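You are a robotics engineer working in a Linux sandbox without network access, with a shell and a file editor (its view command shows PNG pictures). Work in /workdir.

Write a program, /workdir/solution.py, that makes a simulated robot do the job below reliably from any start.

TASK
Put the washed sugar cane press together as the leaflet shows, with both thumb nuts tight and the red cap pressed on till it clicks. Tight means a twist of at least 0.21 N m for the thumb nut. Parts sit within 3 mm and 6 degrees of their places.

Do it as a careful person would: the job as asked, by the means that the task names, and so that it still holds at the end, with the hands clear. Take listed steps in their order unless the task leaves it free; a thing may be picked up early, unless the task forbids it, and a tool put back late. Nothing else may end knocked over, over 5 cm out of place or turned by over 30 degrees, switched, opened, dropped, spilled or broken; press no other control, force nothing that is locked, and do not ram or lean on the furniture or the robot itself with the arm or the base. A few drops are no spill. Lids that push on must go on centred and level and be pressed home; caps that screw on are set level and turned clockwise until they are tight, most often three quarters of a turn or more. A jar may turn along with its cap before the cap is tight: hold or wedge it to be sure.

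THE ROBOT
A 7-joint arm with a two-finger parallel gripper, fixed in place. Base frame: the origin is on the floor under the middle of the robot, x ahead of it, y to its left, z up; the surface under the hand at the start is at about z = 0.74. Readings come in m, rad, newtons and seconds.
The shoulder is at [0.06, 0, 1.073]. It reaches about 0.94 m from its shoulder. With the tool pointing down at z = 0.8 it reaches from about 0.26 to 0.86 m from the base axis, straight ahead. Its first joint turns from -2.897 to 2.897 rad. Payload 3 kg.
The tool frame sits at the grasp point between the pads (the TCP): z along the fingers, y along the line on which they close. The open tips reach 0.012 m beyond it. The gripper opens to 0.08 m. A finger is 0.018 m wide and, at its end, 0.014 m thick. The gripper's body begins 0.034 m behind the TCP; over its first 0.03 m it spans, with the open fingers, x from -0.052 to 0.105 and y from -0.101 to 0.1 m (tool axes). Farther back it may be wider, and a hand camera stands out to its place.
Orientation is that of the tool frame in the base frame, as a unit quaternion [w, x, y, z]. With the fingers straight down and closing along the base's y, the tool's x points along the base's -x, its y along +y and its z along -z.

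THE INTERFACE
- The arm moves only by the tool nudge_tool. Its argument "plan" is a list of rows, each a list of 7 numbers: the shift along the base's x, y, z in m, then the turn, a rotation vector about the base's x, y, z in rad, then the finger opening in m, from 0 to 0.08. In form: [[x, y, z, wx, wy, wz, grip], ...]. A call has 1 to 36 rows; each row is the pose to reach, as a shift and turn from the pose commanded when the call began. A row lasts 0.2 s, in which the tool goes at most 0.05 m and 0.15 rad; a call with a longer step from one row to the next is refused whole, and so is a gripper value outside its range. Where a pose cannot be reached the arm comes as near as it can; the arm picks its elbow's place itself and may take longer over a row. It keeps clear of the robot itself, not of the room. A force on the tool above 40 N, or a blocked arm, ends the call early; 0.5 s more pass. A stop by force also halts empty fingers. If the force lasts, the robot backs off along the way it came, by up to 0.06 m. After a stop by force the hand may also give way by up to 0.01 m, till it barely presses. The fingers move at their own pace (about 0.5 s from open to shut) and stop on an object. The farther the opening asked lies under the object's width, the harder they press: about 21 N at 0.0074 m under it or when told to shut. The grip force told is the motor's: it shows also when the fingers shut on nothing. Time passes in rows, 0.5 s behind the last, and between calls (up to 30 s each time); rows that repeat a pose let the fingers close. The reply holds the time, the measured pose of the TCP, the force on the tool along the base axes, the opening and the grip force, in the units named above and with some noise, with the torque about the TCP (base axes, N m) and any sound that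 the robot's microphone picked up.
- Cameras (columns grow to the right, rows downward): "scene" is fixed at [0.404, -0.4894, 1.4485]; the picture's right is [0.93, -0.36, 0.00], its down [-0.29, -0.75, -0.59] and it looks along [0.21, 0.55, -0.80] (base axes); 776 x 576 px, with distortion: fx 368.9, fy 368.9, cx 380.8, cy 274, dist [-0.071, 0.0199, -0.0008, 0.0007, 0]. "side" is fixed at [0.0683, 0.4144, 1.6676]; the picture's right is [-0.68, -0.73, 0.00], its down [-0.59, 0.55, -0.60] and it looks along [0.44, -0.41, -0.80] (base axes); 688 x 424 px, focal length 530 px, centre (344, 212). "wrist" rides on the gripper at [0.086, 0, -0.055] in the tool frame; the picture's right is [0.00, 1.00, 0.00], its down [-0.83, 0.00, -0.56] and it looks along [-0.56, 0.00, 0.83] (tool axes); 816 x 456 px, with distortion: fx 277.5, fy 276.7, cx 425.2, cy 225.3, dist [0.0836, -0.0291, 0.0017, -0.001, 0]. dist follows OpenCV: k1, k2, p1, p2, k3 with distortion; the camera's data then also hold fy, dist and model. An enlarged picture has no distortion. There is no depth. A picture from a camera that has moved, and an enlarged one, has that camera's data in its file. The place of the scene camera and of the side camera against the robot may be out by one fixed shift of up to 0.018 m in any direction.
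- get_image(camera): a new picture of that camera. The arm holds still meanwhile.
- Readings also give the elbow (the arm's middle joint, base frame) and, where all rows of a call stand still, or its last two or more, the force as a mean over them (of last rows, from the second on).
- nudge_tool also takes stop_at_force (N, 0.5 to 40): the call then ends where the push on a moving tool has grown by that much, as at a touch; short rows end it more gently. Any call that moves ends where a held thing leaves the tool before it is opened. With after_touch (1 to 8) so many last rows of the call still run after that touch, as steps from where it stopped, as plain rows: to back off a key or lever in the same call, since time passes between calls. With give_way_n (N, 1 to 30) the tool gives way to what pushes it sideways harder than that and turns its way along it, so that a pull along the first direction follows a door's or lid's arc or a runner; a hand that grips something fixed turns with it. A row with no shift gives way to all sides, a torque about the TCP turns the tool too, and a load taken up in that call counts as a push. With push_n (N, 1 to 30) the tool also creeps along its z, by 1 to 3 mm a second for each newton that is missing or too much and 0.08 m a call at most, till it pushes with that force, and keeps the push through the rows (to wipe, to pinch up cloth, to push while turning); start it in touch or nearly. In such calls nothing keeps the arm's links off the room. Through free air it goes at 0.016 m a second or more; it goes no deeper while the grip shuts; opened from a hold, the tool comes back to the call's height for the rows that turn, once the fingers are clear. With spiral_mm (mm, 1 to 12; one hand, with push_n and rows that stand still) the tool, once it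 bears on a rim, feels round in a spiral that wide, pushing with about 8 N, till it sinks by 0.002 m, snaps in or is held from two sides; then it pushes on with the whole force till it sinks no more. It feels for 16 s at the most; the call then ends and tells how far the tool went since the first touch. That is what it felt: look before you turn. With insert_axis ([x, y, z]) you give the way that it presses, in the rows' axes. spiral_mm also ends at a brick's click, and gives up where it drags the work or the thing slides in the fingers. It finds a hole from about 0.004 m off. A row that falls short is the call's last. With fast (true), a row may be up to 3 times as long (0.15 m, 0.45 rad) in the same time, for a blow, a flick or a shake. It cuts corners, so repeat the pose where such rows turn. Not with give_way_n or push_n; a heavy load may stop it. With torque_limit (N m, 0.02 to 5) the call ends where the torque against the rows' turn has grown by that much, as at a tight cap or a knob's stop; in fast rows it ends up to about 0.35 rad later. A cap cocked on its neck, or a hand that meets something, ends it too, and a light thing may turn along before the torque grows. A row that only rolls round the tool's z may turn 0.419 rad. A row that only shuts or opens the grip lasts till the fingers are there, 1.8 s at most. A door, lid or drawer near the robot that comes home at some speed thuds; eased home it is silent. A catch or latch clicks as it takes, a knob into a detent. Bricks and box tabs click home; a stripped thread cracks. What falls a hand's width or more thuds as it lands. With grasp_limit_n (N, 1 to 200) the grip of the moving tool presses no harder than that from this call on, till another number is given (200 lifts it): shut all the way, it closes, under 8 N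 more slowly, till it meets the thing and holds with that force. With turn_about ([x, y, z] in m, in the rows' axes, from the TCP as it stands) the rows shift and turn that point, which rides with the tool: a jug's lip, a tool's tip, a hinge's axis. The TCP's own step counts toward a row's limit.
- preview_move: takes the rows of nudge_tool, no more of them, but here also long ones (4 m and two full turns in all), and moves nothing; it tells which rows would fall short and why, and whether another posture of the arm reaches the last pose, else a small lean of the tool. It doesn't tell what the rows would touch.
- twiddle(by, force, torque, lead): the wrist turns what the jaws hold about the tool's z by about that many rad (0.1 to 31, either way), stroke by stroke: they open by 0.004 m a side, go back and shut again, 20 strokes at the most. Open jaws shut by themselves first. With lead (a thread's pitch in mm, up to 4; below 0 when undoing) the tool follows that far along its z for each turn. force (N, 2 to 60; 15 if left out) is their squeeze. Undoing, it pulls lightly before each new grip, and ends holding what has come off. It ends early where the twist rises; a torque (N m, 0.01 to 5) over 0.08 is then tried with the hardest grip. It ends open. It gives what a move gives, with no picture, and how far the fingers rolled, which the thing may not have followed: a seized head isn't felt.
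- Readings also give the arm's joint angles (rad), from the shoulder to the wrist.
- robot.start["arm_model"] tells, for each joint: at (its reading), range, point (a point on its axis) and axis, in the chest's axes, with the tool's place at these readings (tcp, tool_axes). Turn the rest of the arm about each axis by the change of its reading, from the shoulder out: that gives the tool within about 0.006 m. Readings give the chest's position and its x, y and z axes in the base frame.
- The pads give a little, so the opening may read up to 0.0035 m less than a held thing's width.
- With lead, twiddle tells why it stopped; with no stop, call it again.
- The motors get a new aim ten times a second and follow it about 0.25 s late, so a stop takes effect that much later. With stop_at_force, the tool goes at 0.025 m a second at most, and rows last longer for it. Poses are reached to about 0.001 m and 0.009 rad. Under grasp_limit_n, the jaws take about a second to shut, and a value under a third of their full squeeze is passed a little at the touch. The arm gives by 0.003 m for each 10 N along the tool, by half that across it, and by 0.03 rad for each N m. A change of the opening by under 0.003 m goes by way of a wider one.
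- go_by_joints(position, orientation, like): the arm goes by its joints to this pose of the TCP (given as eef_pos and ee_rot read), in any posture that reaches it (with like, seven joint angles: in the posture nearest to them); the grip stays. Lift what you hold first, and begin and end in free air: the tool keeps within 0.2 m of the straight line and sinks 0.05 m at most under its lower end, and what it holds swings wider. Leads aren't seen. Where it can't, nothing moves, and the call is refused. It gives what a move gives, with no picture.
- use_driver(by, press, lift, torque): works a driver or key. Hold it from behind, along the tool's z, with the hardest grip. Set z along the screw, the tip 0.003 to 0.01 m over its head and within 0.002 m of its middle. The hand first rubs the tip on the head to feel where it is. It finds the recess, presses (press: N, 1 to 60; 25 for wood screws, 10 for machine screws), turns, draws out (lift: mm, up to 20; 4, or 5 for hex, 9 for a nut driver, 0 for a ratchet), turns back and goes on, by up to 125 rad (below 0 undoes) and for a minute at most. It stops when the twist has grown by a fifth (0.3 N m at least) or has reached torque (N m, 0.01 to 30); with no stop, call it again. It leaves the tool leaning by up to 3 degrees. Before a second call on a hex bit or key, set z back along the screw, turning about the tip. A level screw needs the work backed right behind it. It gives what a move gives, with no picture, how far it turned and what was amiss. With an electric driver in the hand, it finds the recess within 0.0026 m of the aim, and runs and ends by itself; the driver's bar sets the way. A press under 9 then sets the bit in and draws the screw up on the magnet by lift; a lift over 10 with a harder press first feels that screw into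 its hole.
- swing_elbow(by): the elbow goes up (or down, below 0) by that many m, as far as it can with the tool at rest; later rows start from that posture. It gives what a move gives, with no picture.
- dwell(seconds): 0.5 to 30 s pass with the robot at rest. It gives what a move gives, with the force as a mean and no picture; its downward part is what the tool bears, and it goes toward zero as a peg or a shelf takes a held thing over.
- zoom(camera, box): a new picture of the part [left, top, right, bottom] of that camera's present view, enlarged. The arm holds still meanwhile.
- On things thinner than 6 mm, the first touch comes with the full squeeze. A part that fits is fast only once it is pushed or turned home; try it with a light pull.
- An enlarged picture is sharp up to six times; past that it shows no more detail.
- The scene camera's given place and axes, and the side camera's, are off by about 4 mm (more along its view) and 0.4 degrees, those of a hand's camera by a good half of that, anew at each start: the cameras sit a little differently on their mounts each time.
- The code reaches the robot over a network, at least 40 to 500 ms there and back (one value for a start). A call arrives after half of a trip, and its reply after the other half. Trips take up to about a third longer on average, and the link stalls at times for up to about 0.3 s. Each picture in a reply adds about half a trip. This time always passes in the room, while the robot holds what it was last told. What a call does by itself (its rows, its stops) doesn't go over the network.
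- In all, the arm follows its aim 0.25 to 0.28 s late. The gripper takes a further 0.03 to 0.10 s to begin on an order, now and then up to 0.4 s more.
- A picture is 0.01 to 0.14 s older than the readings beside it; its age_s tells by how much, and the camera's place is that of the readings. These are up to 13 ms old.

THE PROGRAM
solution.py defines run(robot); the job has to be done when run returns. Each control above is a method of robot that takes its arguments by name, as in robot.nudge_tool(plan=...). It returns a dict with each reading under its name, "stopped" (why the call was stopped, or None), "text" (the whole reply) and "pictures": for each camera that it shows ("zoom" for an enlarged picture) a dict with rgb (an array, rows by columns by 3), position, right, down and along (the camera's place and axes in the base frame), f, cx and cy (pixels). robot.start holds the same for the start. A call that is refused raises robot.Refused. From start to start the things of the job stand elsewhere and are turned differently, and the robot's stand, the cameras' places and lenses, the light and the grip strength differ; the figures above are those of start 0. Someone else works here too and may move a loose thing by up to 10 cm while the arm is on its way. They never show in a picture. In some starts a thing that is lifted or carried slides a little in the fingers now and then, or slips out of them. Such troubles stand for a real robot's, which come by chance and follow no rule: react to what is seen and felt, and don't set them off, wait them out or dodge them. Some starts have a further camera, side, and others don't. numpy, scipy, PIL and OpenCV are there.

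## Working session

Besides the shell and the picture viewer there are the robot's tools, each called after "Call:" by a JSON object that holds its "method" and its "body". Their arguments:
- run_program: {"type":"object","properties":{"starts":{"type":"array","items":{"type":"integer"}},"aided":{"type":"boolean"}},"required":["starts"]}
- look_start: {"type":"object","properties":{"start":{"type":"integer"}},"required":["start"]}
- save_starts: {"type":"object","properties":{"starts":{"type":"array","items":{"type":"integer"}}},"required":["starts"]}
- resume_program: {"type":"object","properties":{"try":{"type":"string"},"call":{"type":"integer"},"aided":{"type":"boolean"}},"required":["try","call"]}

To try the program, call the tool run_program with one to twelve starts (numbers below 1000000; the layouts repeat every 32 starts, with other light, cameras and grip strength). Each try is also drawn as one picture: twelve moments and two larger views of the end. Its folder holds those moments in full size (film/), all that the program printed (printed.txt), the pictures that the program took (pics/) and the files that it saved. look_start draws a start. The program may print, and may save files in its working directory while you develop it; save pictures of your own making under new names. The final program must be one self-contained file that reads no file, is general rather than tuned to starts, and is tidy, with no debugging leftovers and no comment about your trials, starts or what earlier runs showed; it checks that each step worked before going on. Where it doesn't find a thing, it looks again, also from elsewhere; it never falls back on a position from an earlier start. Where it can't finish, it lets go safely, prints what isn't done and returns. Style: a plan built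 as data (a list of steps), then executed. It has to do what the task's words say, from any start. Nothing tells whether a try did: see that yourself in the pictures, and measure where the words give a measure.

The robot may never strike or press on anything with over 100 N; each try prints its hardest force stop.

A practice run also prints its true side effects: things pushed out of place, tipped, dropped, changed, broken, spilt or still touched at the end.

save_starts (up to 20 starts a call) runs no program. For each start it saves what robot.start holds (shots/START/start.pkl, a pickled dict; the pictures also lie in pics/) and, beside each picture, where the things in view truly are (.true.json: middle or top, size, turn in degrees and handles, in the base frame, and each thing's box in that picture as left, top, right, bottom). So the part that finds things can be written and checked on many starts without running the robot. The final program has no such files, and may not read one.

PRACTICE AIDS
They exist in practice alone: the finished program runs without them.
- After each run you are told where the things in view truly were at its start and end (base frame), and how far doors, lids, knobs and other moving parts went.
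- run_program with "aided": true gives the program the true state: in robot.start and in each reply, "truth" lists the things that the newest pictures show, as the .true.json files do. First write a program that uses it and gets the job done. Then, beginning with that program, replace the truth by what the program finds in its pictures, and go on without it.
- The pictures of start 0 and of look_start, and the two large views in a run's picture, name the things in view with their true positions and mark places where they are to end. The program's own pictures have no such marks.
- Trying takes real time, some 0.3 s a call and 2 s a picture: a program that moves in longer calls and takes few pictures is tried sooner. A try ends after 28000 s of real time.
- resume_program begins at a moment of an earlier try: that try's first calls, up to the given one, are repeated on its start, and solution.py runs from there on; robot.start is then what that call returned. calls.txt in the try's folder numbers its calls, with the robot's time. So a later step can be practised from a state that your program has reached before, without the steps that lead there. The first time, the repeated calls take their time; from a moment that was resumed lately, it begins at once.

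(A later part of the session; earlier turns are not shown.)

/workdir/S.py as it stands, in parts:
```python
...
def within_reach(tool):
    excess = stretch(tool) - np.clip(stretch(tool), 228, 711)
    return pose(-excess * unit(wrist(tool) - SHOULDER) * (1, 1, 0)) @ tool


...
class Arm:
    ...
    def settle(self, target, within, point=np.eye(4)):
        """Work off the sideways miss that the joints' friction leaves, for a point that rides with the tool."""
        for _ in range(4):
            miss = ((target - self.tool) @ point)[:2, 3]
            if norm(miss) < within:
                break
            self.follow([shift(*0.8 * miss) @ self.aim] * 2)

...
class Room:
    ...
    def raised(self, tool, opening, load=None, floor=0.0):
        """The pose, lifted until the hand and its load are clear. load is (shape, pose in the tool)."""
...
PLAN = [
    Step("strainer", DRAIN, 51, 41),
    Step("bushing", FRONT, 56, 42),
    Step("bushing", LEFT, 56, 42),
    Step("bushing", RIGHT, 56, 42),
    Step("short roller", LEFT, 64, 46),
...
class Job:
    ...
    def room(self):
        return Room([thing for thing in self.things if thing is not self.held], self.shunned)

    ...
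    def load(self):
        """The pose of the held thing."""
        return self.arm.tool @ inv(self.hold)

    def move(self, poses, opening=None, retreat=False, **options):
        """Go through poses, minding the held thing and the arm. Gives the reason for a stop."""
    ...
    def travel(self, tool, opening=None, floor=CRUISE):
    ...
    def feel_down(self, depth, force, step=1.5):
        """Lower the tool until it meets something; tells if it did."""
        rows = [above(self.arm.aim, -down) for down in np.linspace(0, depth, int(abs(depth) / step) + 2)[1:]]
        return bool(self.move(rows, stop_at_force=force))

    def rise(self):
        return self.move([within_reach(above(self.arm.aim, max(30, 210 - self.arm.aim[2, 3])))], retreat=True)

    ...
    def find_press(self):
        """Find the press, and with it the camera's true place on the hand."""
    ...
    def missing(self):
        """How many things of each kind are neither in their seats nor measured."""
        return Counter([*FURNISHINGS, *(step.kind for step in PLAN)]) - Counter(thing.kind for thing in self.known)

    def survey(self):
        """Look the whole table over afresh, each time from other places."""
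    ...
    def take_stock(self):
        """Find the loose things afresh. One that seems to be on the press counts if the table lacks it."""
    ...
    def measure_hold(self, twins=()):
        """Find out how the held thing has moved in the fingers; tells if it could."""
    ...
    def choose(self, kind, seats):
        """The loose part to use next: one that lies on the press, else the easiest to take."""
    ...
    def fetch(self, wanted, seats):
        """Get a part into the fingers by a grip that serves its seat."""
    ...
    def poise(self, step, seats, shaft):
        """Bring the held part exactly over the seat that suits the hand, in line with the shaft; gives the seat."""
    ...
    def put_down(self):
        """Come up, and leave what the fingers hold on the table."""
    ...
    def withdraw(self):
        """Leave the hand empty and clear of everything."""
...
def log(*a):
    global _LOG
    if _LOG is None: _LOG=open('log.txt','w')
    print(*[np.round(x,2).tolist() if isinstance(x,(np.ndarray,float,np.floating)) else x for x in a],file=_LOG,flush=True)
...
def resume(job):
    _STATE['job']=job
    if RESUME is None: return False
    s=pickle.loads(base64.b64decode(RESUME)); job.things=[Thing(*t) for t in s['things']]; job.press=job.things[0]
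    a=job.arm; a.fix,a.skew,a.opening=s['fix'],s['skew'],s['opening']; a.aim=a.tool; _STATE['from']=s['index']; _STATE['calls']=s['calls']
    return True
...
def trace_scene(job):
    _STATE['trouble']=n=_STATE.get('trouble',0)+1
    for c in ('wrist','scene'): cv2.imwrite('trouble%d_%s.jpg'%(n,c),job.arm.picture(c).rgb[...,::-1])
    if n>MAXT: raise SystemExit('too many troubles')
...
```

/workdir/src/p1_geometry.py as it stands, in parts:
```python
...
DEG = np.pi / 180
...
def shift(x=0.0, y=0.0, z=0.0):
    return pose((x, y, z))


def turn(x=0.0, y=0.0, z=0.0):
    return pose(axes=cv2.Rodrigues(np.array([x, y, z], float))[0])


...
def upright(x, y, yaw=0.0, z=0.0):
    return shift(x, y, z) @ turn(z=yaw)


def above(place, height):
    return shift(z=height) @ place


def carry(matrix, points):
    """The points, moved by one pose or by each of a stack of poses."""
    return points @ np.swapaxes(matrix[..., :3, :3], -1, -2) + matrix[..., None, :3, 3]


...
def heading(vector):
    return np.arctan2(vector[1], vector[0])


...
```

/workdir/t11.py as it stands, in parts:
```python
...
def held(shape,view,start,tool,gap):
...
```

```bash
cd /workdir; cat src/p5_plan.py
```

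```text
# ---------------------------------------------------------------- planning motions

CRUISE = 146.0    # the grasp point's height at which empty fingers pass over all loose parts
MARGIN = 18.0     # kept round the hand and its load on the way
LEEWAY = 10.0     # by which the arm is taken to be stouter than it is
STEEPEST = 52 * DEG
LEANS = (*range(-45, 50, 5), *range(50, 311, 10))    # of the hand against a part's axis, in degrees
ON_SIDE = (90, -90, 102, -102)
AS_IT_LIES = None
FLAT_TOPPED = ("bushing", "nut", "gear", "cap")


@dataclass
class Grip:
    tool: np.ndarray          # the tool's pose in the part's frame
    width: float              # 0 for shut fingers that only push
    opening: float
    cost: float = 0.0


@dataclass
class Move:
    thing: Thing
    grip: Grip
    place: np.ndarray = None  # where the thing is to be left; None if it is kept for its seat


def hover(tool):
    return above(tool, max(CRUISE - tool[2, 3], 60))


def clears_table(tool, opening):
    return tilt(tool @ DOWN) < STEEPEST and lowest(fingers(opening), tool) > 1 and lowest(PALM, tool) > 4


@cache
def holds(kind, straight):
    """The ways to have a part between the pads; if straight, only those along its axis."""
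    shape, found = SHAPES[kind], []
    for lean, spin in product((0,) if straight else LEANS, shape.spins):
        axes = turn(z=spin * DEG) @ turn(y=-lean * DEG) @ DOWN
        for (index, (x, y, z, width)), back in product(enumerate(shape.stations), (0,) if straight else (0, 3, 6, 9)):
            tool = shift(x, y, z) @ axes @ shift(z=-back)
            aside, _, depth, _ = inv(tool) @ (x, y, np.clip(z, 4, shape.height - 4), 1)
            if z == shape.stations[0][2] if straight else abs(aside) < 8.5 and depth < 11.8:
                cost = (y / 22) ** 2 + 0.2 * index + (0 if straight else 0.15 * back + (depth / 8) ** 2)
                found.append(Grip(tool, width, width, cost))
    if shape.round and shape.height < 30 and not straight:
        for spin, side, back in product(shape.spins, (90, -90), (0, 5, 10, 14)):
            tool = upright(0, 0, spin * DEG, shape.height / 2) @ turn(x=side * DEG) @ shift(z=-back)
            found.append(Grip(tool, shape.height, shape.height, 0.2 * back))
    return found


def leavings(thing, grip, opening, tilts):
    """The poses in which a grip can leave a thing on the table, tilted so about the closing line."""
    for angle in tilts:
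        if angle is AS_IT_LIES:
            rest = pose(axes=thing.place[:3, :3])
        elif abs(grip[2, 1]) < 0.5:
            rest = turn(y=angle * DEG) @ turn(z=90 * DEG - heading(grip[:3, 1]))
        else:
            continue
        rest = above(rest, -lowest(thing.shape.solids, rest))
        rest = above(rest, 0 if angle == 0 else np.clip(1.5 - lowest(fingers(opening), rest @ grip), 0, 4))
        if clears_table(rest @ grip, opening):
            yield rest


def limbs(tool):
    """Balls along the wrist, the forearm and the link on their left: middles and radii.

    These swing round the tool's axis, and the less foreseeably the less the wrist is bent.
    """
    axis, middle = tool[:3, 2], wrist(tool)
    head = tool[:3, 3] - 207 * axis
    along, length = unit(middle - SHOULDER), min(norm(middle - SHOULDER), 719)
    part = (327 ** 2 - 393 ** 2 + length ** 2) / (2 * length)
    elbow = SHOULDER + part * along + np.sqrt(max(327 ** 2 - part ** 2, 0)) * unit((0, 0, 1) - along * along[2])
    ahead, left = unit(head - middle), unit(np.cross(head - middle, axis))
    forearm = turn(*12 * DEG * turn(z=azimuth(tool))[:3, 1])[:3, :3] @ unit(middle - elbow)
    spread = np.interp(forearm @ ahead, (-0.25, 0.25, 0.8), (150, 28, 15)) * DEG
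    swings = np.arctan2(forearm @ left, max(forearm @ ahead, 0.1)) + spread * np.linspace(-1, 1, 5)[:, None]
    middles = head - 88 * (np.cos(swings) * ahead + np.sin(swings) * left)
    hubs = middles + 80 * (np.cos(swings) * left - np.sin(swings) * ahead)
    balls = [[head], *np.linspace(middles, elbow, 8), *np.linspace(hubs, (middles + elbow) / 2, 4)]
    return np.vstack(balls), np.repeat((62, 46), (41, 20))


class Room:
    """The things that the hand has to keep clear of, and the poses at which it has come to grief."""

    def __init__(self, things, shunned=(), least=1.5):
        self.things, self.shunned = things, shunned
        self.least = least    # the least clearance at which a grip is tried; below 0 as a last resort
        self.cloud = np.vstack([thing.cloud for thing in things])
        self.tree = KDTree(self.cloud[::3])

    @property
    def loose(self):
        return [thing for thing in self.things if thing.shape.stations and not thing.fixed]

    def without(self, *things):
        return Room([other for other in self.things if other not in things], self.shunned, self.least)

    def near(self, solids, place):
        """How near these solids, set at a place, come to any thing, up to 30 mm."""
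        x, y, z = carry(inv(place), self.cloud[self.cloud[:, 2] > lowest(solids, place) - 30]).T
        nearest = 30.0
        for solid in solids:
            close = ((z > solid[5] - nearest) & (z < solid[6] + nearest)
                     & (abs(x - solid[0]) < solid[2] + solid[4] + nearest)
                     & (abs(y - solid[1]) < solid[3] + solid[4] + nearest))
            nearest = outside(solid, np.column_stack([x[close], y[close], z[close]])).min(initial=nearest)
            if nearest < -1:
                break
        return nearest

    def inset(self, shape, place):
        """How far a thing at that place keeps from the table's edges."""
        press = next(thing for thing in self.things if thing.kind == "press")
        return -outside(slab(*BENCH, -999, 999), carry(inv(press.place) @ place, shape.cloud)).max()

    def clearance(self, tool, opening):
        balls, radii = limbs(tool)
        arm = np.min(np.minimum(self.tree.query(balls, distance_upper_bound=100)[0], balls[:, 2]) - radii)
        return min(self.near(PALM + fingers(opening), tool), arm + LEEWAY * (self.least < 0))

    def admits(self, tool, opening):
        """The clearance of a hand that comes straight down to a pose; below 0 if it cannot."""
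        if not clears_table(tool, opening) or not all(reachable(above(tool, up)) for up in (0, 60, 120)) \
                or any(apart(tool, bad) < 12 and norm(turn_between(tool, bad)) < 12 * DEG for bad in self.shunned):
            return -1.0
        room = 30.0
        while room > min(self.least, 0) and tool[2, 3] < 215:
            here = self.clearance(tool, opening)
            room, tool = min(room, here), above(tool, max(here, 6))
        return room

    def squeeze(self, clearance):
        """A cost that grows as a clearance shrinks to the least one."""
        return 1 / (clearance + 1.5 - self.least)

    def raised(self, tool, opening, load=None, floor=0.0):
        """The pose, lifted until the hand and its load are clear. load is (shape, pose in the tool)."""
        while tool[2, 3] < 450:
            room = min(self.clearance(tool, opening), lowest(PALM + fingers(opening), tool) + 6)
            if load:
                solids, place = load[0].solids, tool @ load[1]
                room = min(room, self.near(solids, place), lowest(solids, place) + 6)
            if (lack := max(MARGIN - room, floor - tool[2, 3])) <= 0:
                break
            tool = above(tool, max(lack, 6))
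        return tool

    def route(self, start, end, opening, load=None, floor=0.0):
        """Poses from start to end that rise no more than needed."""
        path = [self.raised(tool, opening, load, floor) for tool in (start, *between(start, end))]
        heights, steps = np.array([tool[2, 3] for tool in path]), np.arange(len(path))
        heights = (heights - 22 * np.maximum(abs(steps - steps[:, None]) - 1, 0)).max(axis=1)
        path = [within_reach(above(tool, height - tool[2, 3])) for tool, height in zip(path, heights)]
        return [path[0], *path, path[-1], end, end]

    def grips(self, thing, straight, serves, enough):
        """The ways to grip a thing where it lies, the best first."""
        choices, others, itself, found = [], self.without(thing), Room([thing]), []
        for hold in holds(thing.kind, straight):
            tool = thing.place @ hold.tool
            slant, askew = np.arccos(np.clip(-tool[2, 2], -1, 1)), abs(tool[2, 1])
            if slant < STEEPEST and askew < 0.45 and clears_table(tool, hold.width) and reachable(tool):
                choices.append((hold.cost + slant / (15 * DEG) + 8 * askew + awkward(tool), tool, hold))
        for cost, tool, hold in sorted(choices, key=lambda choice: choice[0]):
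            if sum(each.cost < cost + 1.5 for each in found) >= enough:
                break
            if not serves(hold.tool) or others.near(PALM, tool) < 1.5 \
                    or itself.near(PALM + fingers(hold.width + 4), tool) < 0.5:
                continue
            for play in (18, 8, 5):
                opening = min(hold.width + play, 80)
                if (room := others.admits(tool, opening)) > self.least \
                        and all(itself.near(fingers(opening), above(tool, up)) > 1 for up in (0, 10, 20)):
                    found.append(Grip(hold.tool, hold.width, opening, cost + 14 * self.squeeze(room) + 10 / play))
        return sorted(found, key=lambda grip: grip.cost)

    def best_place(self, places, grip, opening):
        """Of the places for a part, the one that a hand with this grip serves best."""
        def cost(place):
            return awkward(place @ grip) + 20 / max(self.admits(place @ grip, opening) + 1, 0.1)
        return min(places, key=cost)

    def parking(self, thing, grip, rest, spots, suits):
        """A free place on the table where a thing can be left by this grip and that suits the next one."""
        others = self.without(thing)
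        size = norm(carry(rest, thing.shape.cloud)[:, :2], axis=1).max()
        free = np.min([other.distance(spots + (0, 0, z)) for other in others.things for z in (5, 50)], axis=0) - size
        costs = norm(spots - thing.place[:3, 3], axis=1) + 6 * np.maximum(45 - free, 0)
        for index in [index for index in np.argsort(costs) if free[index] > -0.4 * size][:200:5]:
            places = [upright(*spots[index][:2], yaw) @ rest for yaw in np.arange(0, 360, 20) * DEG]
            places.sort(key=lambda place: awkward(place @ grip.tool))
            places = (place for place in places[:12] if others.inset(thing.shape, place) > 35
                      and others.near(thing.shape.solids, place) > 14
                      and others.admits(place @ grip.tool, grip.opening) > 8)
            for place in islice(places, 0, 6, 2):
                if suits(*others.beside(thing, come_to_rest(thing.shape, place))):
                    return place
        return None

    def beside(self, thing, place):
        """This room with such a thing at a place, and that thing."""
        moved = Thing(thing.kind, place)
        return Room([*self.things, moved], self.shunned, self.least), moved


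def direct(room, thing, seats, enough=3):
    """The grips along a thing's axis that also serve one of the seats, if any are given."""
    return room.grips(thing, True, lambda grip: not seats or any(reachable(seat @ grip) for seat in seats), enough)


def regrips(room, thing, tilts, enough=4):
    """The grips by which a thing can be left on the table at one of these tilts."""
    return room.grips(thing, False, lambda grip: any(True for _ in leavings(thing, grip, 40, tilts)), enough)


def stages(thing):
    """The tilts at which a thing may be left on its way to standing, the nearest to that first."""
    found = [sorted({0, thing.shape.steady, -thing.shape.steady}, key=abs)]
    if tilt(thing.place) > 30 * DEG:
        found += [ON_SIDE] * thing.shape.round + [(AS_IT_LIES,)]
    return found


def detour(room, thing, seats, spots):
    """A move that stands a thing where it can be gripped along its axis, or that lays it ready for that."""
    earlier = []
    for tilts in stages(thing):
        def suits(*moved):
            return regrips(*moved, earlier, 1) if earlier else direct(*moved, seats, 1)

        for grip in regrips(room, thing, tilts)[:4]:
            for rest in islice(leavings(thing, grip.tool, grip.opening, tilts), 1):
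                if (place := room.parking(thing, grip, rest, spots, suits)) is not None:
                    return Move(thing, grip, place)
        earlier += tilts
    return None


def grippable(room, thing):
    return bool(direct(room, thing, [], 1) or regrips(room, thing, [*chain(*stages(thing))], 1))


def pushes(thing):
    """Where shut fingers can push a thing from behind: the tool's pose, the way and a cost."""
    cloud = thing.cloud
    along = heading(thing.place[:3, 0 if abs(thing.place[2, 2]) > 0.7 else 2])
    any_way = thing.shape.round and abs(thing.place[2, 2]) > 0.7
    floor = cloud[:, 2].min()
    heights = [4] if floor < 5 else [FLOOR + up for up in (4, 9, 18) if floor < FLOOR + up < cloud[:, 2].max() - 2]
    for quarter, askew in product(range(4), (0, 30, -30) if any_way else (0, 5, -5)):
        angle = along + (90 * quarter + askew) * DEG
        way = turn(z=angle)[:3, 0]
        behind = thing.middle + (((cloud - thing.middle) @ way).min() - 18) * way
        for side, lean, height in product((90, -90), range(-45, 46, 5), heights):
            tool = upright(*behind[:2], angle + side * DEG) @ turn(y=lean * DEG) @ DOWN
            yield above(tool, height - lowest(fingers(0), tool)), way, 0 if any_way else abs(askew) / 3


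def drags(thing):
    """The same for fingers that bear on a flat thing's top and take it along."""
    flat = thing.kind in FLAT_TOPPED and abs(thing.place[2, 2]) > 0.99
    for spin, lean in product(range(0, 360, 15), range(-40, 41, 10)) if flat else ():
        tool = (upright(*thing.middle[:2], spin * DEG, thing.cloud[:, 2].max()) @ turn(y=lean * DEG) @ DOWN
                @ shift(9 * np.sign(lean), 0, -12))
        for angle in range(0, 360, 30):
            yield tool, turn(z=angle * DEG)[:3, 0], abs(lean) / 10


def shove(room, thing):
    """A move that slides a thing with shut fingers to where it can be gripped."""
    others, moves, tried = room.without(thing), [], set()
    inset = min(room.inset(thing.shape, thing.place) - 5, 35)
    for tool, way, cost in chain(drags(thing), pushes(thing)):
        least = others.admits(tool, 0)
        for far in range(15, 261, 15) if least > room.least else ():
            place = pose(far * way) @ thing.place
            least = min(least, others.near(thing.shape.solids, above(place, 3)) + 1.5)
            if least < room.least or room.inset(thing.shape, place) < inset \
                    or (least := min(least, others.admits(pose(far * way) @ tool, 0))) < room.least:
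                break
            if far > 25 or room.least < 0:
                moves.append((far // 60, cost + 40 * room.squeeze(least) + awkward(tool) - far / 15, tool, place))
            if far > 1.5 * thing.shape.size + 50:
                break
    for _, cost, tool, place in sorted(moves, key=lambda move: move[:2]):
        short = pose(-0.15 * (place - thing.place)[:3, 3]) @ place
        if place.tobytes() not in tried and grippable(*others.beside(thing, short)):
            return Move(thing, Grip(inv(thing.place) @ tool, 0, 0, cost), place)
        tried.add(place.tobytes())
    return None


def make_way(room, thing, spots):
    """A move that takes a loose part out of the way of the hand."""
    neighbours = [other for other in room.without(thing).loose if other.distance(thing.cloud).min() < 110]
    if neighbours and grippable(room.without(*neighbours), thing):
        neighbours.sort(key=lambda other: (not grippable(room.without(other), thing),
                                           other.distance(thing.cloud).min()))
        for other in neighbours:
            if move := detour(room, other, [], spots[thing.distance(spots) > 115 + 2 * other.shape.size]):
                return move
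    return None


def look_ahead(room, thing, seat, spots):
    """A move that takes a loose part from where this thing, once in its seat, would hem it in."""
    seated = Thing(thing.kind, seat)
    later = Room([seated, *(other for other in room.things if other.fixed)], least=5)

    def aside(points):
        return seated.distance(points * (1, 1, 0) + (0, 0, seat[2, 3] + 4))

    for other in room.without(thing).loose if seated.cloud[:, 2].max() > 125 else ():
        if aside(other.cloud).min() < 110 and not direct(later, other, [], 1):
            if move := (detour(room, other, [], spots[aside(spots) > 190])
                        or not grippable(later, other) and shove(room, other)):
                return move
    return None


def next_move(room, thing, seats, spots):
    """What to do next to get a thing into a grip that serves one of its seats."""
    if move := look_ahead(room, thing, seats[0], spots):
        return move
    for grip in direct(room, thing, seats):
        return Move(thing, grip)
    tight = Room(room.things, room.shunned, -0.5)
    if move := (detour(room, thing, seats, spots) or make_way(room, thing, spots) or shove(room, thing)
                or detour(tight, thing, seats, spots) or shove(tight, thing) or make_way(tight, thing, spots)):
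        return move
    raise Trouble(f"the hand finds no way to grip the {thing.kind}")
```

```bash
cd /workdir; cat scen_slip.py; echo ------; cat t17.py; echo -----; cat build.py; cat summ.py
```

```text
_call = Arm.call
def _slippy(self, control, **a):
    job = _STATE['job']
    if 'rng' not in _STATE:
        seed = int(abs(self.robot.start['eef_pos'][0]) * 1e5 + abs(self.robot.start['eef_pos'][1]) * 1e4) + SALT
        _STATE['rng'] = rng = np.random.default_rng(seed); _STATE['lifts'] = 0
        _STATE['drops'] = {int(rng.integers(1, 5)), int(rng.integers(5, 19))}; log('DROPS', _STATE['drops'])
    if control == 'nudge_tool' and job.held and len(a['plan']) > 7 and 'stop_at_force' not in a and _STATE.get('was') is not job.hold and _STATE.get('fresh'):
        _STATE['lifts'] += 1; _STATE['fresh'] = False
        if _STATE['lifts'] in _STATE['drops']:
            n = len(a['plan']); cut = int(min(n - 1, 30) * _STATE['rng'].uniform(0.15, 1) ** 0.6)
            rows = [list(r) for r in (a['plan'] + [a['plan'][-1]] * 6)[:cut + 2]]
            rows += [list(rows[-1]) for _ in range(4)]
            for r in rows[cut:cut + 3]: r[6] = min(0.08, self.gap / 1000 + 0.03)
            _call(self, control, plan=rows); log('DROP', job.held.kind, cut, n, (inv(job.press.place) @ job.load)[:3, 3])
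            self.aim = self.tool
            return 'the held thing left the tool'
    if not job.held: _STATE['fresh'] = True
    return _call(self, control, **a)
Arm.call = _slippy
------
# fallen-part solvability: python3 t17.py where kinds n0 n1     (where: tray|table)
from t15 import *
RESTS={'bushing':(0,180,90,73),'strainer':(0,180,80),'nut':(180,180,90,0),'cap':(0,180,90),'gear':(0,),'short roller':(90,),'long roller':(90,),'crank':(0,1,2),'plate':(0,)}
def scene(seed,kind,where):
    rng=np.random.default_rng(seed); press,T=TR[list(TR)[seed%12]]
    things=[Thing('press',press,True)]+[Thing(k,p) for k,p in T]
    idx=rng.choice([i for i,s in enumerate(PLAN) if s.kind==kind])
    for step in PLAN[:idx+1]:
        th=min((t for t in things if t.kind==step.kind and not t.fixed),key=lambda t:apart(t.place,press))
        if step is not PLAN[idx]: th.place=seats_of(press,step)[0]; th.fixed=True
    r=RESTS[kind][seed//12%len(RESTS[kind])] if where=='cycle' else rng.choice(RESTS[kind])
    for _ in range(5000):
        rest=th.shape.rests[r] if kind=='crank' else turn(y=r*DEG)
        rest=above(rest,-lowest(th.shape.solids,rest)); m=carry(rest,th.shape.middle[None])[0]; rest=shift(-m[0],-m[1])@rest
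        x,y,z=(rng.uniform(-95,44),rng.uniform(-105,105),40.3) if where=='tray' else (rng.uniform(60,215),rng.uniform(-200,200),0) if where=='back' else (rng.uniform(-200,130),rng.uniform(-260,260),0)
        th.place=press@upright(x,y,rng.uniform(0,6.28),z)@rest
        if min(o.distance(th.cloud).min() for o in things if o is not th)>0.05 and 300<norm((th.middle-SHOULDER)[:2])<900: return things,th,press,PLAN[idx],(round(x),round(y),int(r),round(norm((th.middle-SHOULDER)[:2])))
if __name__=='__main__':
  for kind in sys.argv[2].replace('_',' ').split(','):
    ok=n=0; t0=time.time(); bad=[]
    for seed in range(int(sys.argv[3]),int(sys.argv[4])):
        sc=scene(seed,kind,sys.argv[1])
        if not sc: continue
        things,th,press,step,info=sc; o=[]; g=get(things,th,seats_of(press,step),press,o,True); n+=1; ok+=g is not None
        if g is None or len(sys.argv)>5: bad.append('%d:%s%s'%(seed,str(info).replace(' ','').replace('np.int64',''),''.join(x[0] if x[0].isupper() else 'm' if 'STUCK' not in x else '' for x in o)))
    print(kind,'%d/%d'%(ok,n),'t%.0f'%((time.time()-t0)/max(n,1)),*bad,flush=True)
-----
import sys,glob,re,base64,pickle
mode=sys.argv[1]; extra=sys.argv[2:]
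src=''.join(open(f).read() for f in sorted(glob.glob('src/p*.py')))
if mode=='final':
    src=''.join(l for l in src.splitlines(True) if not l.rstrip().endswith('#D'))
else:
    src+='\n\n'+open('src/dev.py').read()
    for f in extra:
        if f.endswith('.pkl'):
            src+='\nRESUME=%r\n'%base64.b64encode(open(f,'rb').read()).decode(); print('resume after call',pickle.load(open(f,'rb'))['calls'])
        elif '=' in f: src+='\n'+f+'\n'
        else: src+='\n'+open(f).read()
open('S.py' if mode=='lib' else 'solution.py','w').write(src)
import sys,glob,re
for d in sorted(glob.glob(f'runs/{sys.argv[1]}_start*'),key=lambda d:int(d.split('start')[1])):
    L=open(d+'/log.txt').read().splitlines(); step=''; o=[]
    for l in L:
        if l.startswith('STEP'): step=l.split()[1]
        if l.startswith('TROUBLE'): o.append('[%s]%s'%(step,l[8:].replace('the ','')))
        if l.startswith('DROP '): o.append('DROP'+l.split('[')[1][:-1].replace(' ',''))
        m=re.search(r'passed its limit at (\d+)',l)
        if m: o.append('[%s]STOP%s'%(step,m.group(1)))
        if 'leant on' in l: o.append('[%s]LEANT'%step)
    G=[int(x) for l in L for x in re.findall(r' G(\d+) ',l)]
    tw=''.join('T' if 'asked for' in l else '.' for l in L if ' tw ' in l)
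    ck=[float(l.split()[2]) for l in L if re.match(r' +fit\d+ check',l)]
    print(d.split('start')[1],'L%d'%(int(d.split('start')[1])%32),'last',step,'G%s'%(sorted(G)[len(G)//2] if G else '-'),tw,'minchk %.2f'%min(ck or [0]),'moves',sum(l.startswith(' grip') and not l.endswith('False') for l in L)//2,'|','; '.join(o),'|',(open(d+"/printed.txt").read().strip().splitlines() or [""])[-1][:60])
```

```bash
cd /workdir; cat > scen_nut.py <<'EOF'
def _get(job, step):
    seats = [job.press.place @ upright(*step.at, (step.phase + yaw) * DEG, step.foot) for yaw in np.arange(0, 360, step.every)]
    job.ghosts, job.shunned = [], []
    for attempt in range(6):
        try:
            if attempt or step.kind in job.missing() and step.kind in job.strays:
                job.put_down(); job.take_stock()
            thing = job.choose(step.kind, seats); job.fetch(thing, seats); return seats
        except job.troubles as trouble:
            log('TROUBLE', trouble); trace_scene(job)
    raise SystemExit('no ' + step.kind)
def run(robot):
    job = Job(robot); resume(job); arm = job.arm
    rng = np.random.default_rng(int(abs(robot.start['eef_pos'][0]) * 1e5))
    job.find_press(); job.survey()
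    try:
        step = PLAN[8]; log('STEP 8'); seats = _get(job, step); seat = job.poise(step, seats, None); over = arm.tool
        for r in (0, 1.2, 1.6, 2.2, 3.0):
            a = rng.uniform(0, 6.28); t = shift(r * np.cos(a), r * np.sin(a)) @ over
            job.move([t] * 2); arm.settle(t, 0.3)
            job.feel_down(max(job.load[2, 3] - step.foot, 1), 5, step=1)
            log('NUT', r, 'touch', (job.load - seat)[:2, 3], job.load[2, 3])
            job.move([arm.aim] * 3, push_n=6, spiral_mm=3)
            log('NUT', r, 'spiral', (job.load - seat)[:2, 3], job.load[2, 3])
            job.move([above(arm.aim, 2), above(arm.aim, 6)], stop_at_force=8); job.move([above(over, 12)] * 2); job.measure_hold()
            over = above(seat, step.entry - step.foot + 3) @ job.hold
    except job.troubles as trouble:
        log('TROUBLE', trouble)
    job.put_down()
    step = PLAN[13]
    for trial in range(4):
        log('STEP 13', trial); _get(job, step); log('GOT crank'); job.rise()
        if trial == 3: break
        spot = carry(job.press.place, np.array([[rng.uniform(-150, 0), rng.choice([-1, 1]) * rng.uniform(190, 330), 0]]))[0]
        place = upright(*spot[:2], heading(job.load[:3, 0]) + rng.uniform(-0.7, 0.7), 105) @ turn(x=rng.choice([-1, 1]) * 0.62)
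        try:
            job.travel(within_reach(job.room.raised(place @ job.hold, 60, (job.held.shape, inv(job.hold)))))
            job.move([arm.aim] * 4, 70)
            job.things.remove(job.held); job.held = None; job.strays.add('crank')
        except job.troubles as trouble:
            log('TROUBLE', trouble)
        log('DROP [0]')
    job.withdraw()
EOF
python3 build.py dev MAXT=12 scen_nut.py
```

```text
(no output)
```

Call:
{"method": "run_program", "body": {"starts": [154,145,140,131,133,136], "aided": true}}

```text
start 154: the program crashed; ended at 1254 s after 345 calls; force stops 0; side effects: none; picture: runs/025_start154/film.png
truly, at the start (base frame, m): juice strainer middle [0.705, 0.265, 0.751], turned 9.0 degrees; bronze bushing middle [0.582, 0.109, 0.751], turned -147.0 degrees; bronze bushing middle [0.418, 0.308, 0.751], turned 46.0 degrees; bronze bushing middle [0.607, 0.041, 0.751], turned 55.0 degrees; short roller middle [0.654, 0.446, 0.793], turned 10.0 degrees; short roller middle [0.23, 0.497, 0.793], turned 168.0 degrees; long roller middle [0.333, 0.462, 0.802], turned 178.0 degrees; top plate middle [0.245, 0.609, 0.746], turned 138.0 degrees; gear middle [0.569, 0.487, 0.747], turned 160.0 degrees; gear middle [0.817, 0.087, 0.747], turned 100.0 degrees; gear middle [0.631, 0.23, 0.747], turned 37.0 degrees; crank middle [0.287, 0.363, 0.771], turned -53.0 degrees; thumb nut middle [0.731, 0.176, 0.746], turned 99.0 degrees; thumb nut middle [0.601, 0.319, 0.746], turned -114.0 degrees; crank cap middle [0.521, 0.155, 0.748], turned -71.0 degrees; roller holder middle [0.325, 0.651, 0.75], turned -45.0 degrees
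truly, at the end (base frame, m): juice strainer middle [0.705, 0.265, 0.751], turned 9.0 degrees; bronze bushing middle [0.582, 0.109, 0.751], turned -147.0 degrees; bronze bushing middle [0.664, 0.142, 0.751], turned 20.0 degrees; bronze bushing middle [0.607, 0.041, 0.751], turned 55.0 degrees; short roller middle [0.654, 0.446, 0.793], turned 10.0 degrees; short roller middle [0.23, 0.497, 0.793], turned 168.0 degrees; long roller middle [0.333, 0.462, 0.802], turned 178.0 degrees; top plate middle [0.245, 0.609, 0.746], turned 139.0 degrees; gear middle [0.466, 0.227, 0.747], turned -145.0 degrees; gear middle [0.817, 0.087, 0.747], turned 100.0 degrees; gear middle [0.631, 0.23, 0.747], turned 37.0 degrees; crank middle [0.365, 0.537, 0.76], turned 8.0 degrees; thumb nut middle [0.17, 0.552, 0.746], turned 145.0 degrees; thumb nut middle [0.644, 0.32, 0.746], turned -114.0 degrees; crank cap middle [0.521, 0.155, 0.748], turned -71.0 degrees; roller holder middle [0.325, 0.651, 0.75], turned -45.0 degrees
no crank

start 145: the program crashed; ended at 2630 s after 729 calls; force stops 9, the hardest at 49 N; side effects: none; picture: runs/025_start145/film.png
truly, at the start (base frame, m): juice strainer middle [0.548, -0.316, 0.751], turned 6.0 degrees; bronze bushing middle [0.759, -0.494, 0.751], turned 70.0 degrees; bronze bushing middle [0.744, -0.201, 0.751], turned 164.0 degrees; bronze bushing middle [0.459, -0.09, 0.751], turned 12.0 degrees; short roller middle [0.478, -0.021, 0.793], turned 108.0 degrees; short roller middle [0.457, 0.17, 0.793], turned -63.0 degrees; long roller middle [0.844, 0.207, 0.802], turned 118.0 degrees; top plate middle [0.586, 0.226, 0.746], turned -103.0 degrees; gear middle [0.532, -0.14, 0.747], turned 9.0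 degrees; gear middle [0.74, -0.417, 0.747], turned -110.0 degrees; gear middle [0.627, -0.395, 0.747], turned -38.0 degrees; crank middle [0.45, 0.307, 0.771], turned -3.0 degrees; thumb nut middle [0.537, -0.466, 0.746], turned 97.0 degrees; thumb nut middle [0.45, -0.166, 0.746], turned -32.0 degrees; crank cap middle [0.475, -0.258, 0.748], turned -68.0 degrees
truly, at the end (base frame, m): juice strainer middle [0.548, -0.316, 0.751], turned 6.0 degrees; bronze bushing middle [0.759, -0.494, 0.751], turned 70.0 degrees; bronze bushing middle [0.744, -0.201, 0.751], turned 164.0 degrees; bronze bushing middle [0.459, -0.09, 0.751], turned 12.0 degrees; short roller middle [0.478, -0.021, 0.793], turned 108.0 degrees; short roller middle [0.457, 0.17, 0.793], turned -63.0 degrees; long roller middle [0.844, 0.207, 0.802], turned 118.0 degrees; top plate middle [0.586, 0.226, 0.746], turned -103.0 degrees; gear middle [0.669, -0.29, 0.747], turned 15.0 degrees; gear middle [0.74, -0.417, 0.747], turned -110.0 degrees; gear middle [0.627, -0.395, 0.747], turned -38.0 degrees; crank middle [0.615, 0.267, 0.758], turned 88.0 degrees; thumb nut middle [0.537, -0.466, 0.746], turned 97.0 degrees; thumb nut middle [0.66, 0.018, 0.886], turned -59.0 degrees; crank cap middle [0.475, -0.258, 0.748], turned -68.0 degrees; roller holder middle [0.69, 0.23, 0.75], turned -90.0 degrees
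no crank

start 140: the program crashed; ended at 2629 s after 764 calls; force stops 0; side effects: none; picture: runs/025_start140/film.png
truly, at the start (base frame, m): juice strainer middle [0.578, 0.166, 0.751], turned -122.0 degrees; bronze bushing middle [0.651, 0.302, 0.751], turned 172.0 degrees; bronze bushing middle [0.479, 0.21, 0.751], turned -111.0 degrees; bronze bushing middle [0.347, 0.2, 0.751], turned 168.0 degrees; short roller middle [0.402, 0.719, 0.793], turned -126.0 degrees; short roller middle [0.256, 0.444, 0.793], turned -158.0 degrees; long roller middle [0.26, 0.793, 0.762], turned 147.0 degrees; top plate middle [0.133, 0.571, 0.746], turned -23.0 degrees; gear middle [0.734, 0.213, 0.747], turned 27.0 degrees; gear middle [0.42, 0.149, 0.747], turned -8.0 degrees; gear middle [0.873, 0.112, 0.747], turned 82.0 degrees; crank middle [0.314, 0.32, 0.771], turned -103.0 degrees; thumb nut middle [0.607, 0.344, 0.746], turned 31.0 degrees; thumb nut middle [0.716, 0.086, 0.746], turned -42.0 degrees; crank cap middle [0.65, 0.193, 0.748], turned -58.0 degrees
truly, at the end (base frame, m): juice strainer middle [0.578, 0.166, 0.751], turned -122.0 degrees; bronze bushing middle [0.651, 0.302, 0.751], turned 172.0 degrees; bronze bushing middle [0.687, 0.107, 0.751], turned -157.0 degrees; bronze bushing middle [0.347, 0.2, 0.751], turned 168.0 degrees; short roller middle [0.402, 0.719, 0.793], turned -126.0 degrees; short roller middle [0.432, 0.191, 0.793], turned 170.0 degrees; long roller middle [0.26, 0.793, 0.762], turned 147.0 degrees; top plate middle [0.133, 0.571, 0.746], turned -23.0 degrees; gear middle [0.734, 0.213, 0.747], turned 27.0 degrees; gear middle [0.602, 0.078, 0.747], turned -46.0 degrees; gear middle [0.873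, 0.112, 0.747], turned 82.0 degrees; crank middle [0.202, 0.547, 0.762], turned 109.0 degrees; thumb nut middle [0.607, 0.344, 0.746], turned 31.0 degrees; thumb nut middle [0.169, 0.384, 0.754], turned 70.0 degrees; crank cap middle [0.65, 0.193, 0.748], turned -58.0 degrees; leaflet middle [0.729, 0.513, 0.873], turned -34.0 degrees
no crank

start 131: the program ran to its end; ended at 2274 s after 665 calls; force stops 0; side effects: none; picture: runs/025_start131/film.png
truly, at the start (base frame, m): juice strainer middle [0.726, 0.096, 0.751], turned -155.0 degrees; bronze bushing middle [0.677, -0.012, 0.751], turned -166.0 degrees; bronze bushing middle [0.784, 0.335, 0.751], turned 22.0 degrees; bronze bushing middle [0.701, 0.314, 0.751], turned 44.0 degrees; short roller middle [0.381, 0.302, 0.793], turned -103.0 degrees; short roller middle [0.481, 0.689, 0.793], turned -166.0 degrees; long roller middle [0.232, 0.392, 0.802], turned -164.0 degrees; top plate middle [0.316, 0.502, 0.746], turned -42.0 degrees; gear middle [0.82, 0.202, 0.747], turned -105.0 degrees; gear middle [0.647, 0.16, 0.747], turned 34.0 degrees; gear middle [0.516, 0.526, 0.747], turned -170.0 degrees; crank middle [0.242, 0.472, 0.771], turned -45.0 degrees; thumb nut middle [0.549, 0.116, 0.746], turned 48.0 degrees; thumb nut middle [0.447, 0.243, 0.746], turned 93.0 degrees; crank cap middle [0.618, 0.067, 0.748], turned -107.0 degrees; roller holder middle [0.36, 0.615, 0.75], turned -45.0 degrees
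truly, at the end (base frame, m): juice strainer middle [0.726, 0.096, 0.751], turned -155.0 degrees; bronze bushing middle [0.677, -0.012, 0.751], turned -166.0 degrees; bronze bushing middle [0.784, 0.335, 0.751], turned 22.0 degrees; bronze bushing middle [0.701, 0.314, 0.751], turned 44.0 degrees; short roller middle [0.503, 0.163, 0.793], turned -128.0 degrees; short roller middle [0.481, 0.689, 0.793], turned -166.0 degrees; long roller middle [0.232, 0.392, 0.802], turned -164.0 degrees; top plate middle [0.316, 0.502, 0.746], turned -42.0 degrees; gear middle [0.82, 0.202, 0.747], turned -105.0 degrees; gear middle [0.647, 0.16, 0.747], turned 34.0 degrees; gear middle [0.516, 0.526, 0.747], turned -170.0 degrees; crank middle [0.12, 0.597, 0.771], turned -20.0 degrees; thumb nut middle [0.489, 0.444, 0.886], turned 100.0 degrees; thumb nut middle [0.447, 0.243, 0.746], turned 93.0 degrees; crank cap middle [0.618, 0.067, 0.748], turned -107.0 degrees; roller holder middle [0.36, 0.615, 0.75], turned -45.0 degrees

start 133: the program crashed; ended at 1068 s after 306 calls; force stops 0; side effects: none; picture: runs/025_start133/film.png
truly, at the start (base frame, m): juice strainer middle [0.487, -0.146, 0.751], turned 137.0 degrees; bronze bushing middle [0.615, -0.382, 0.751], turned 167.0 degrees; bronze bushing middle [0.558, -0.47, 0.751], turned 68.0 degrees; bronze bushing middle [0.485, -0.374, 0.751], turned 93.0 degrees; short roller middle [0.466, 0.209, 0.793], turned -39.0 degrees; short roller middle [0.555, 0.348, 0.793], turned -126.0 degrees; long roller middle [0.495, -0.012, 0.802], turned 47.0 degrees; top plate middle [0.654, 0.196, 0.746], turned -91.0 degrees; gear middle [0.83, -0.165, 0.747], turned 53.0 degrees; gear middle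 [0.817, -0.424, 0.747], turned 165.0 degrees; gear middle [0.646, -0.238, 0.747], turned 42.0 degrees; crank middle [0.557, 0.202, 0.771], turned -77.0 degrees; thumb nut middle [0.586, -0.131, 0.746], turned 164.0 degrees; thumb nut middle [0.771, -0.499, 0.746], turned 39.0 degrees; crank cap middle [0.565, -0.371, 0.748], turned -71.0 degrees
truly, at the end (base frame, m): juice strainer middle [0.487, -0.146, 0.751], turned 137.0 degrees; bronze bushing middle [0.615, -0.382, 0.751], turned 167.0 degrees; bronze bushing middle [0.558, -0.47, 0.751], turned 68.0 degrees; bronze bushing middle [0.485, -0.374, 0.751], turned 93.0 degrees; short roller middle [0.466, 0.209, 0.793], turned -39.0 degrees; short roller middle [0.555, 0.348, 0.793], turned -126.0 degrees; long roller middle [0.495, -0.012, 0.802], turned 47.0 degrees; top plate middle [0.654, 0.196, 0.746], turned -91.0 degrees; gear middle [0.83, -0.165, 0.747], turned 53.0 degrees; gear middle [0.817, -0.424, 0.747], turned 165.0 degrees; gear middle [0.68, -0.311, 0.747], turned -65.0 degrees; crank middle [0.673, 0.254, 0.788], turned -11.0 degrees; thumb nut middle [0.561, 0.068, 0.746], turned -96.0 degrees; thumb nut middle [0.771, -0.499, 0.746], turned 39.0 degrees; crank cap middle [0.565, -0.371, 0.748], turned -71.0 degrees; paper cup carton middle [1.04, -0.52, 0.825], turned -93.0 degrees
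no crank

start 136: the program crashed; ended at 1170 s after 324 calls; force stops 3, the hardest at 40 N; side effects: none; picture: runs/025_start136/film.png
truly, at the start (base frame, m): juice strainer middle [0.773, -0.465, 0.751], turned 169.0 degrees; bronze bushing middle [0.467, -0.158, 0.751], turned 103.0 degrees; bronze bushing middle [0.579, -0.346, 0.751], turned -162.0 degrees; bronze bushing middle [0.484, -0.328, 0.751], turned 143.0 degrees; short roller middle [0.772, 0.01, 0.793], turned 52.0 degrees; short roller middle [0.82, 0.15, 0.793], turned -122.0 degrees; long roller middle [0.427, 0.178, 0.802], turned -53.0 degrees; top plate middle [0.556, 0.244, 0.746], turned -78.0 degrees; gear middle [0.682, -0.311, 0.747], turned 15.0 degrees; gear middle [0.498, -0.444, 0.747], turned -99.0 degrees; gear middle [0.756, -0.114, 0.747], turned -7.0 degrees; crank middle [0.489, -0.073, 0.771], turned -174.0 degrees; thumb nut middle [0.607, -0.271, 0.746], turned 144.0 degrees; thumb nut middle [0.628, -0.625, 0.746], turned -4.0 degrees; crank cap middle [0.516, -0.136, 0.748], turned -124.0 degrees
truly, at the end (base frame, m): juice strainer middle [0.773, -0.465, 0.751], turned 169.0 degrees; bronze bushing middle [0.467, -0.158, 0.751], turned 103.0 degrees; bronze bushing middle [0.579, -0.346, 0.751], turned -162.0 degrees; bronze bushing middle [0.484, -0.328, 0.751], turned 143.0 degrees; short roller middle [0.772, 0.01, 0.793], turned 52.0 degrees; short roller middle [0.82, 0.15, 0.793], turned -122.0 degrees; long roller middle [0.427, 0.178, 0.802], turned -53.0 degrees; top plate middle [0.556, 0.244, 0.746], turned -78.0 degrees; gear middle [0.682, -0.311, 0.747], turned 15.0 degrees; gear middle [0.499, -0.444, 0.747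], turned -99.0 degrees; gear middle [0.589, 0.08, 0.747], turned 15.0 degrees; crank middle [0.618, -0.44, 0.752], turned -117.0 degrees; thumb nut middle [0.66, -0.032, 0.886], turned -107.0 degrees; thumb nut middle [0.628, -0.625, 0.746], turned -4.0 degrees; crank cap middle [0.632, -0.401, 0.748], turned -144.0 degrees; roller holder middle [0.69, 0.18, 0.75], turned -90.0 degrees
no crank
```

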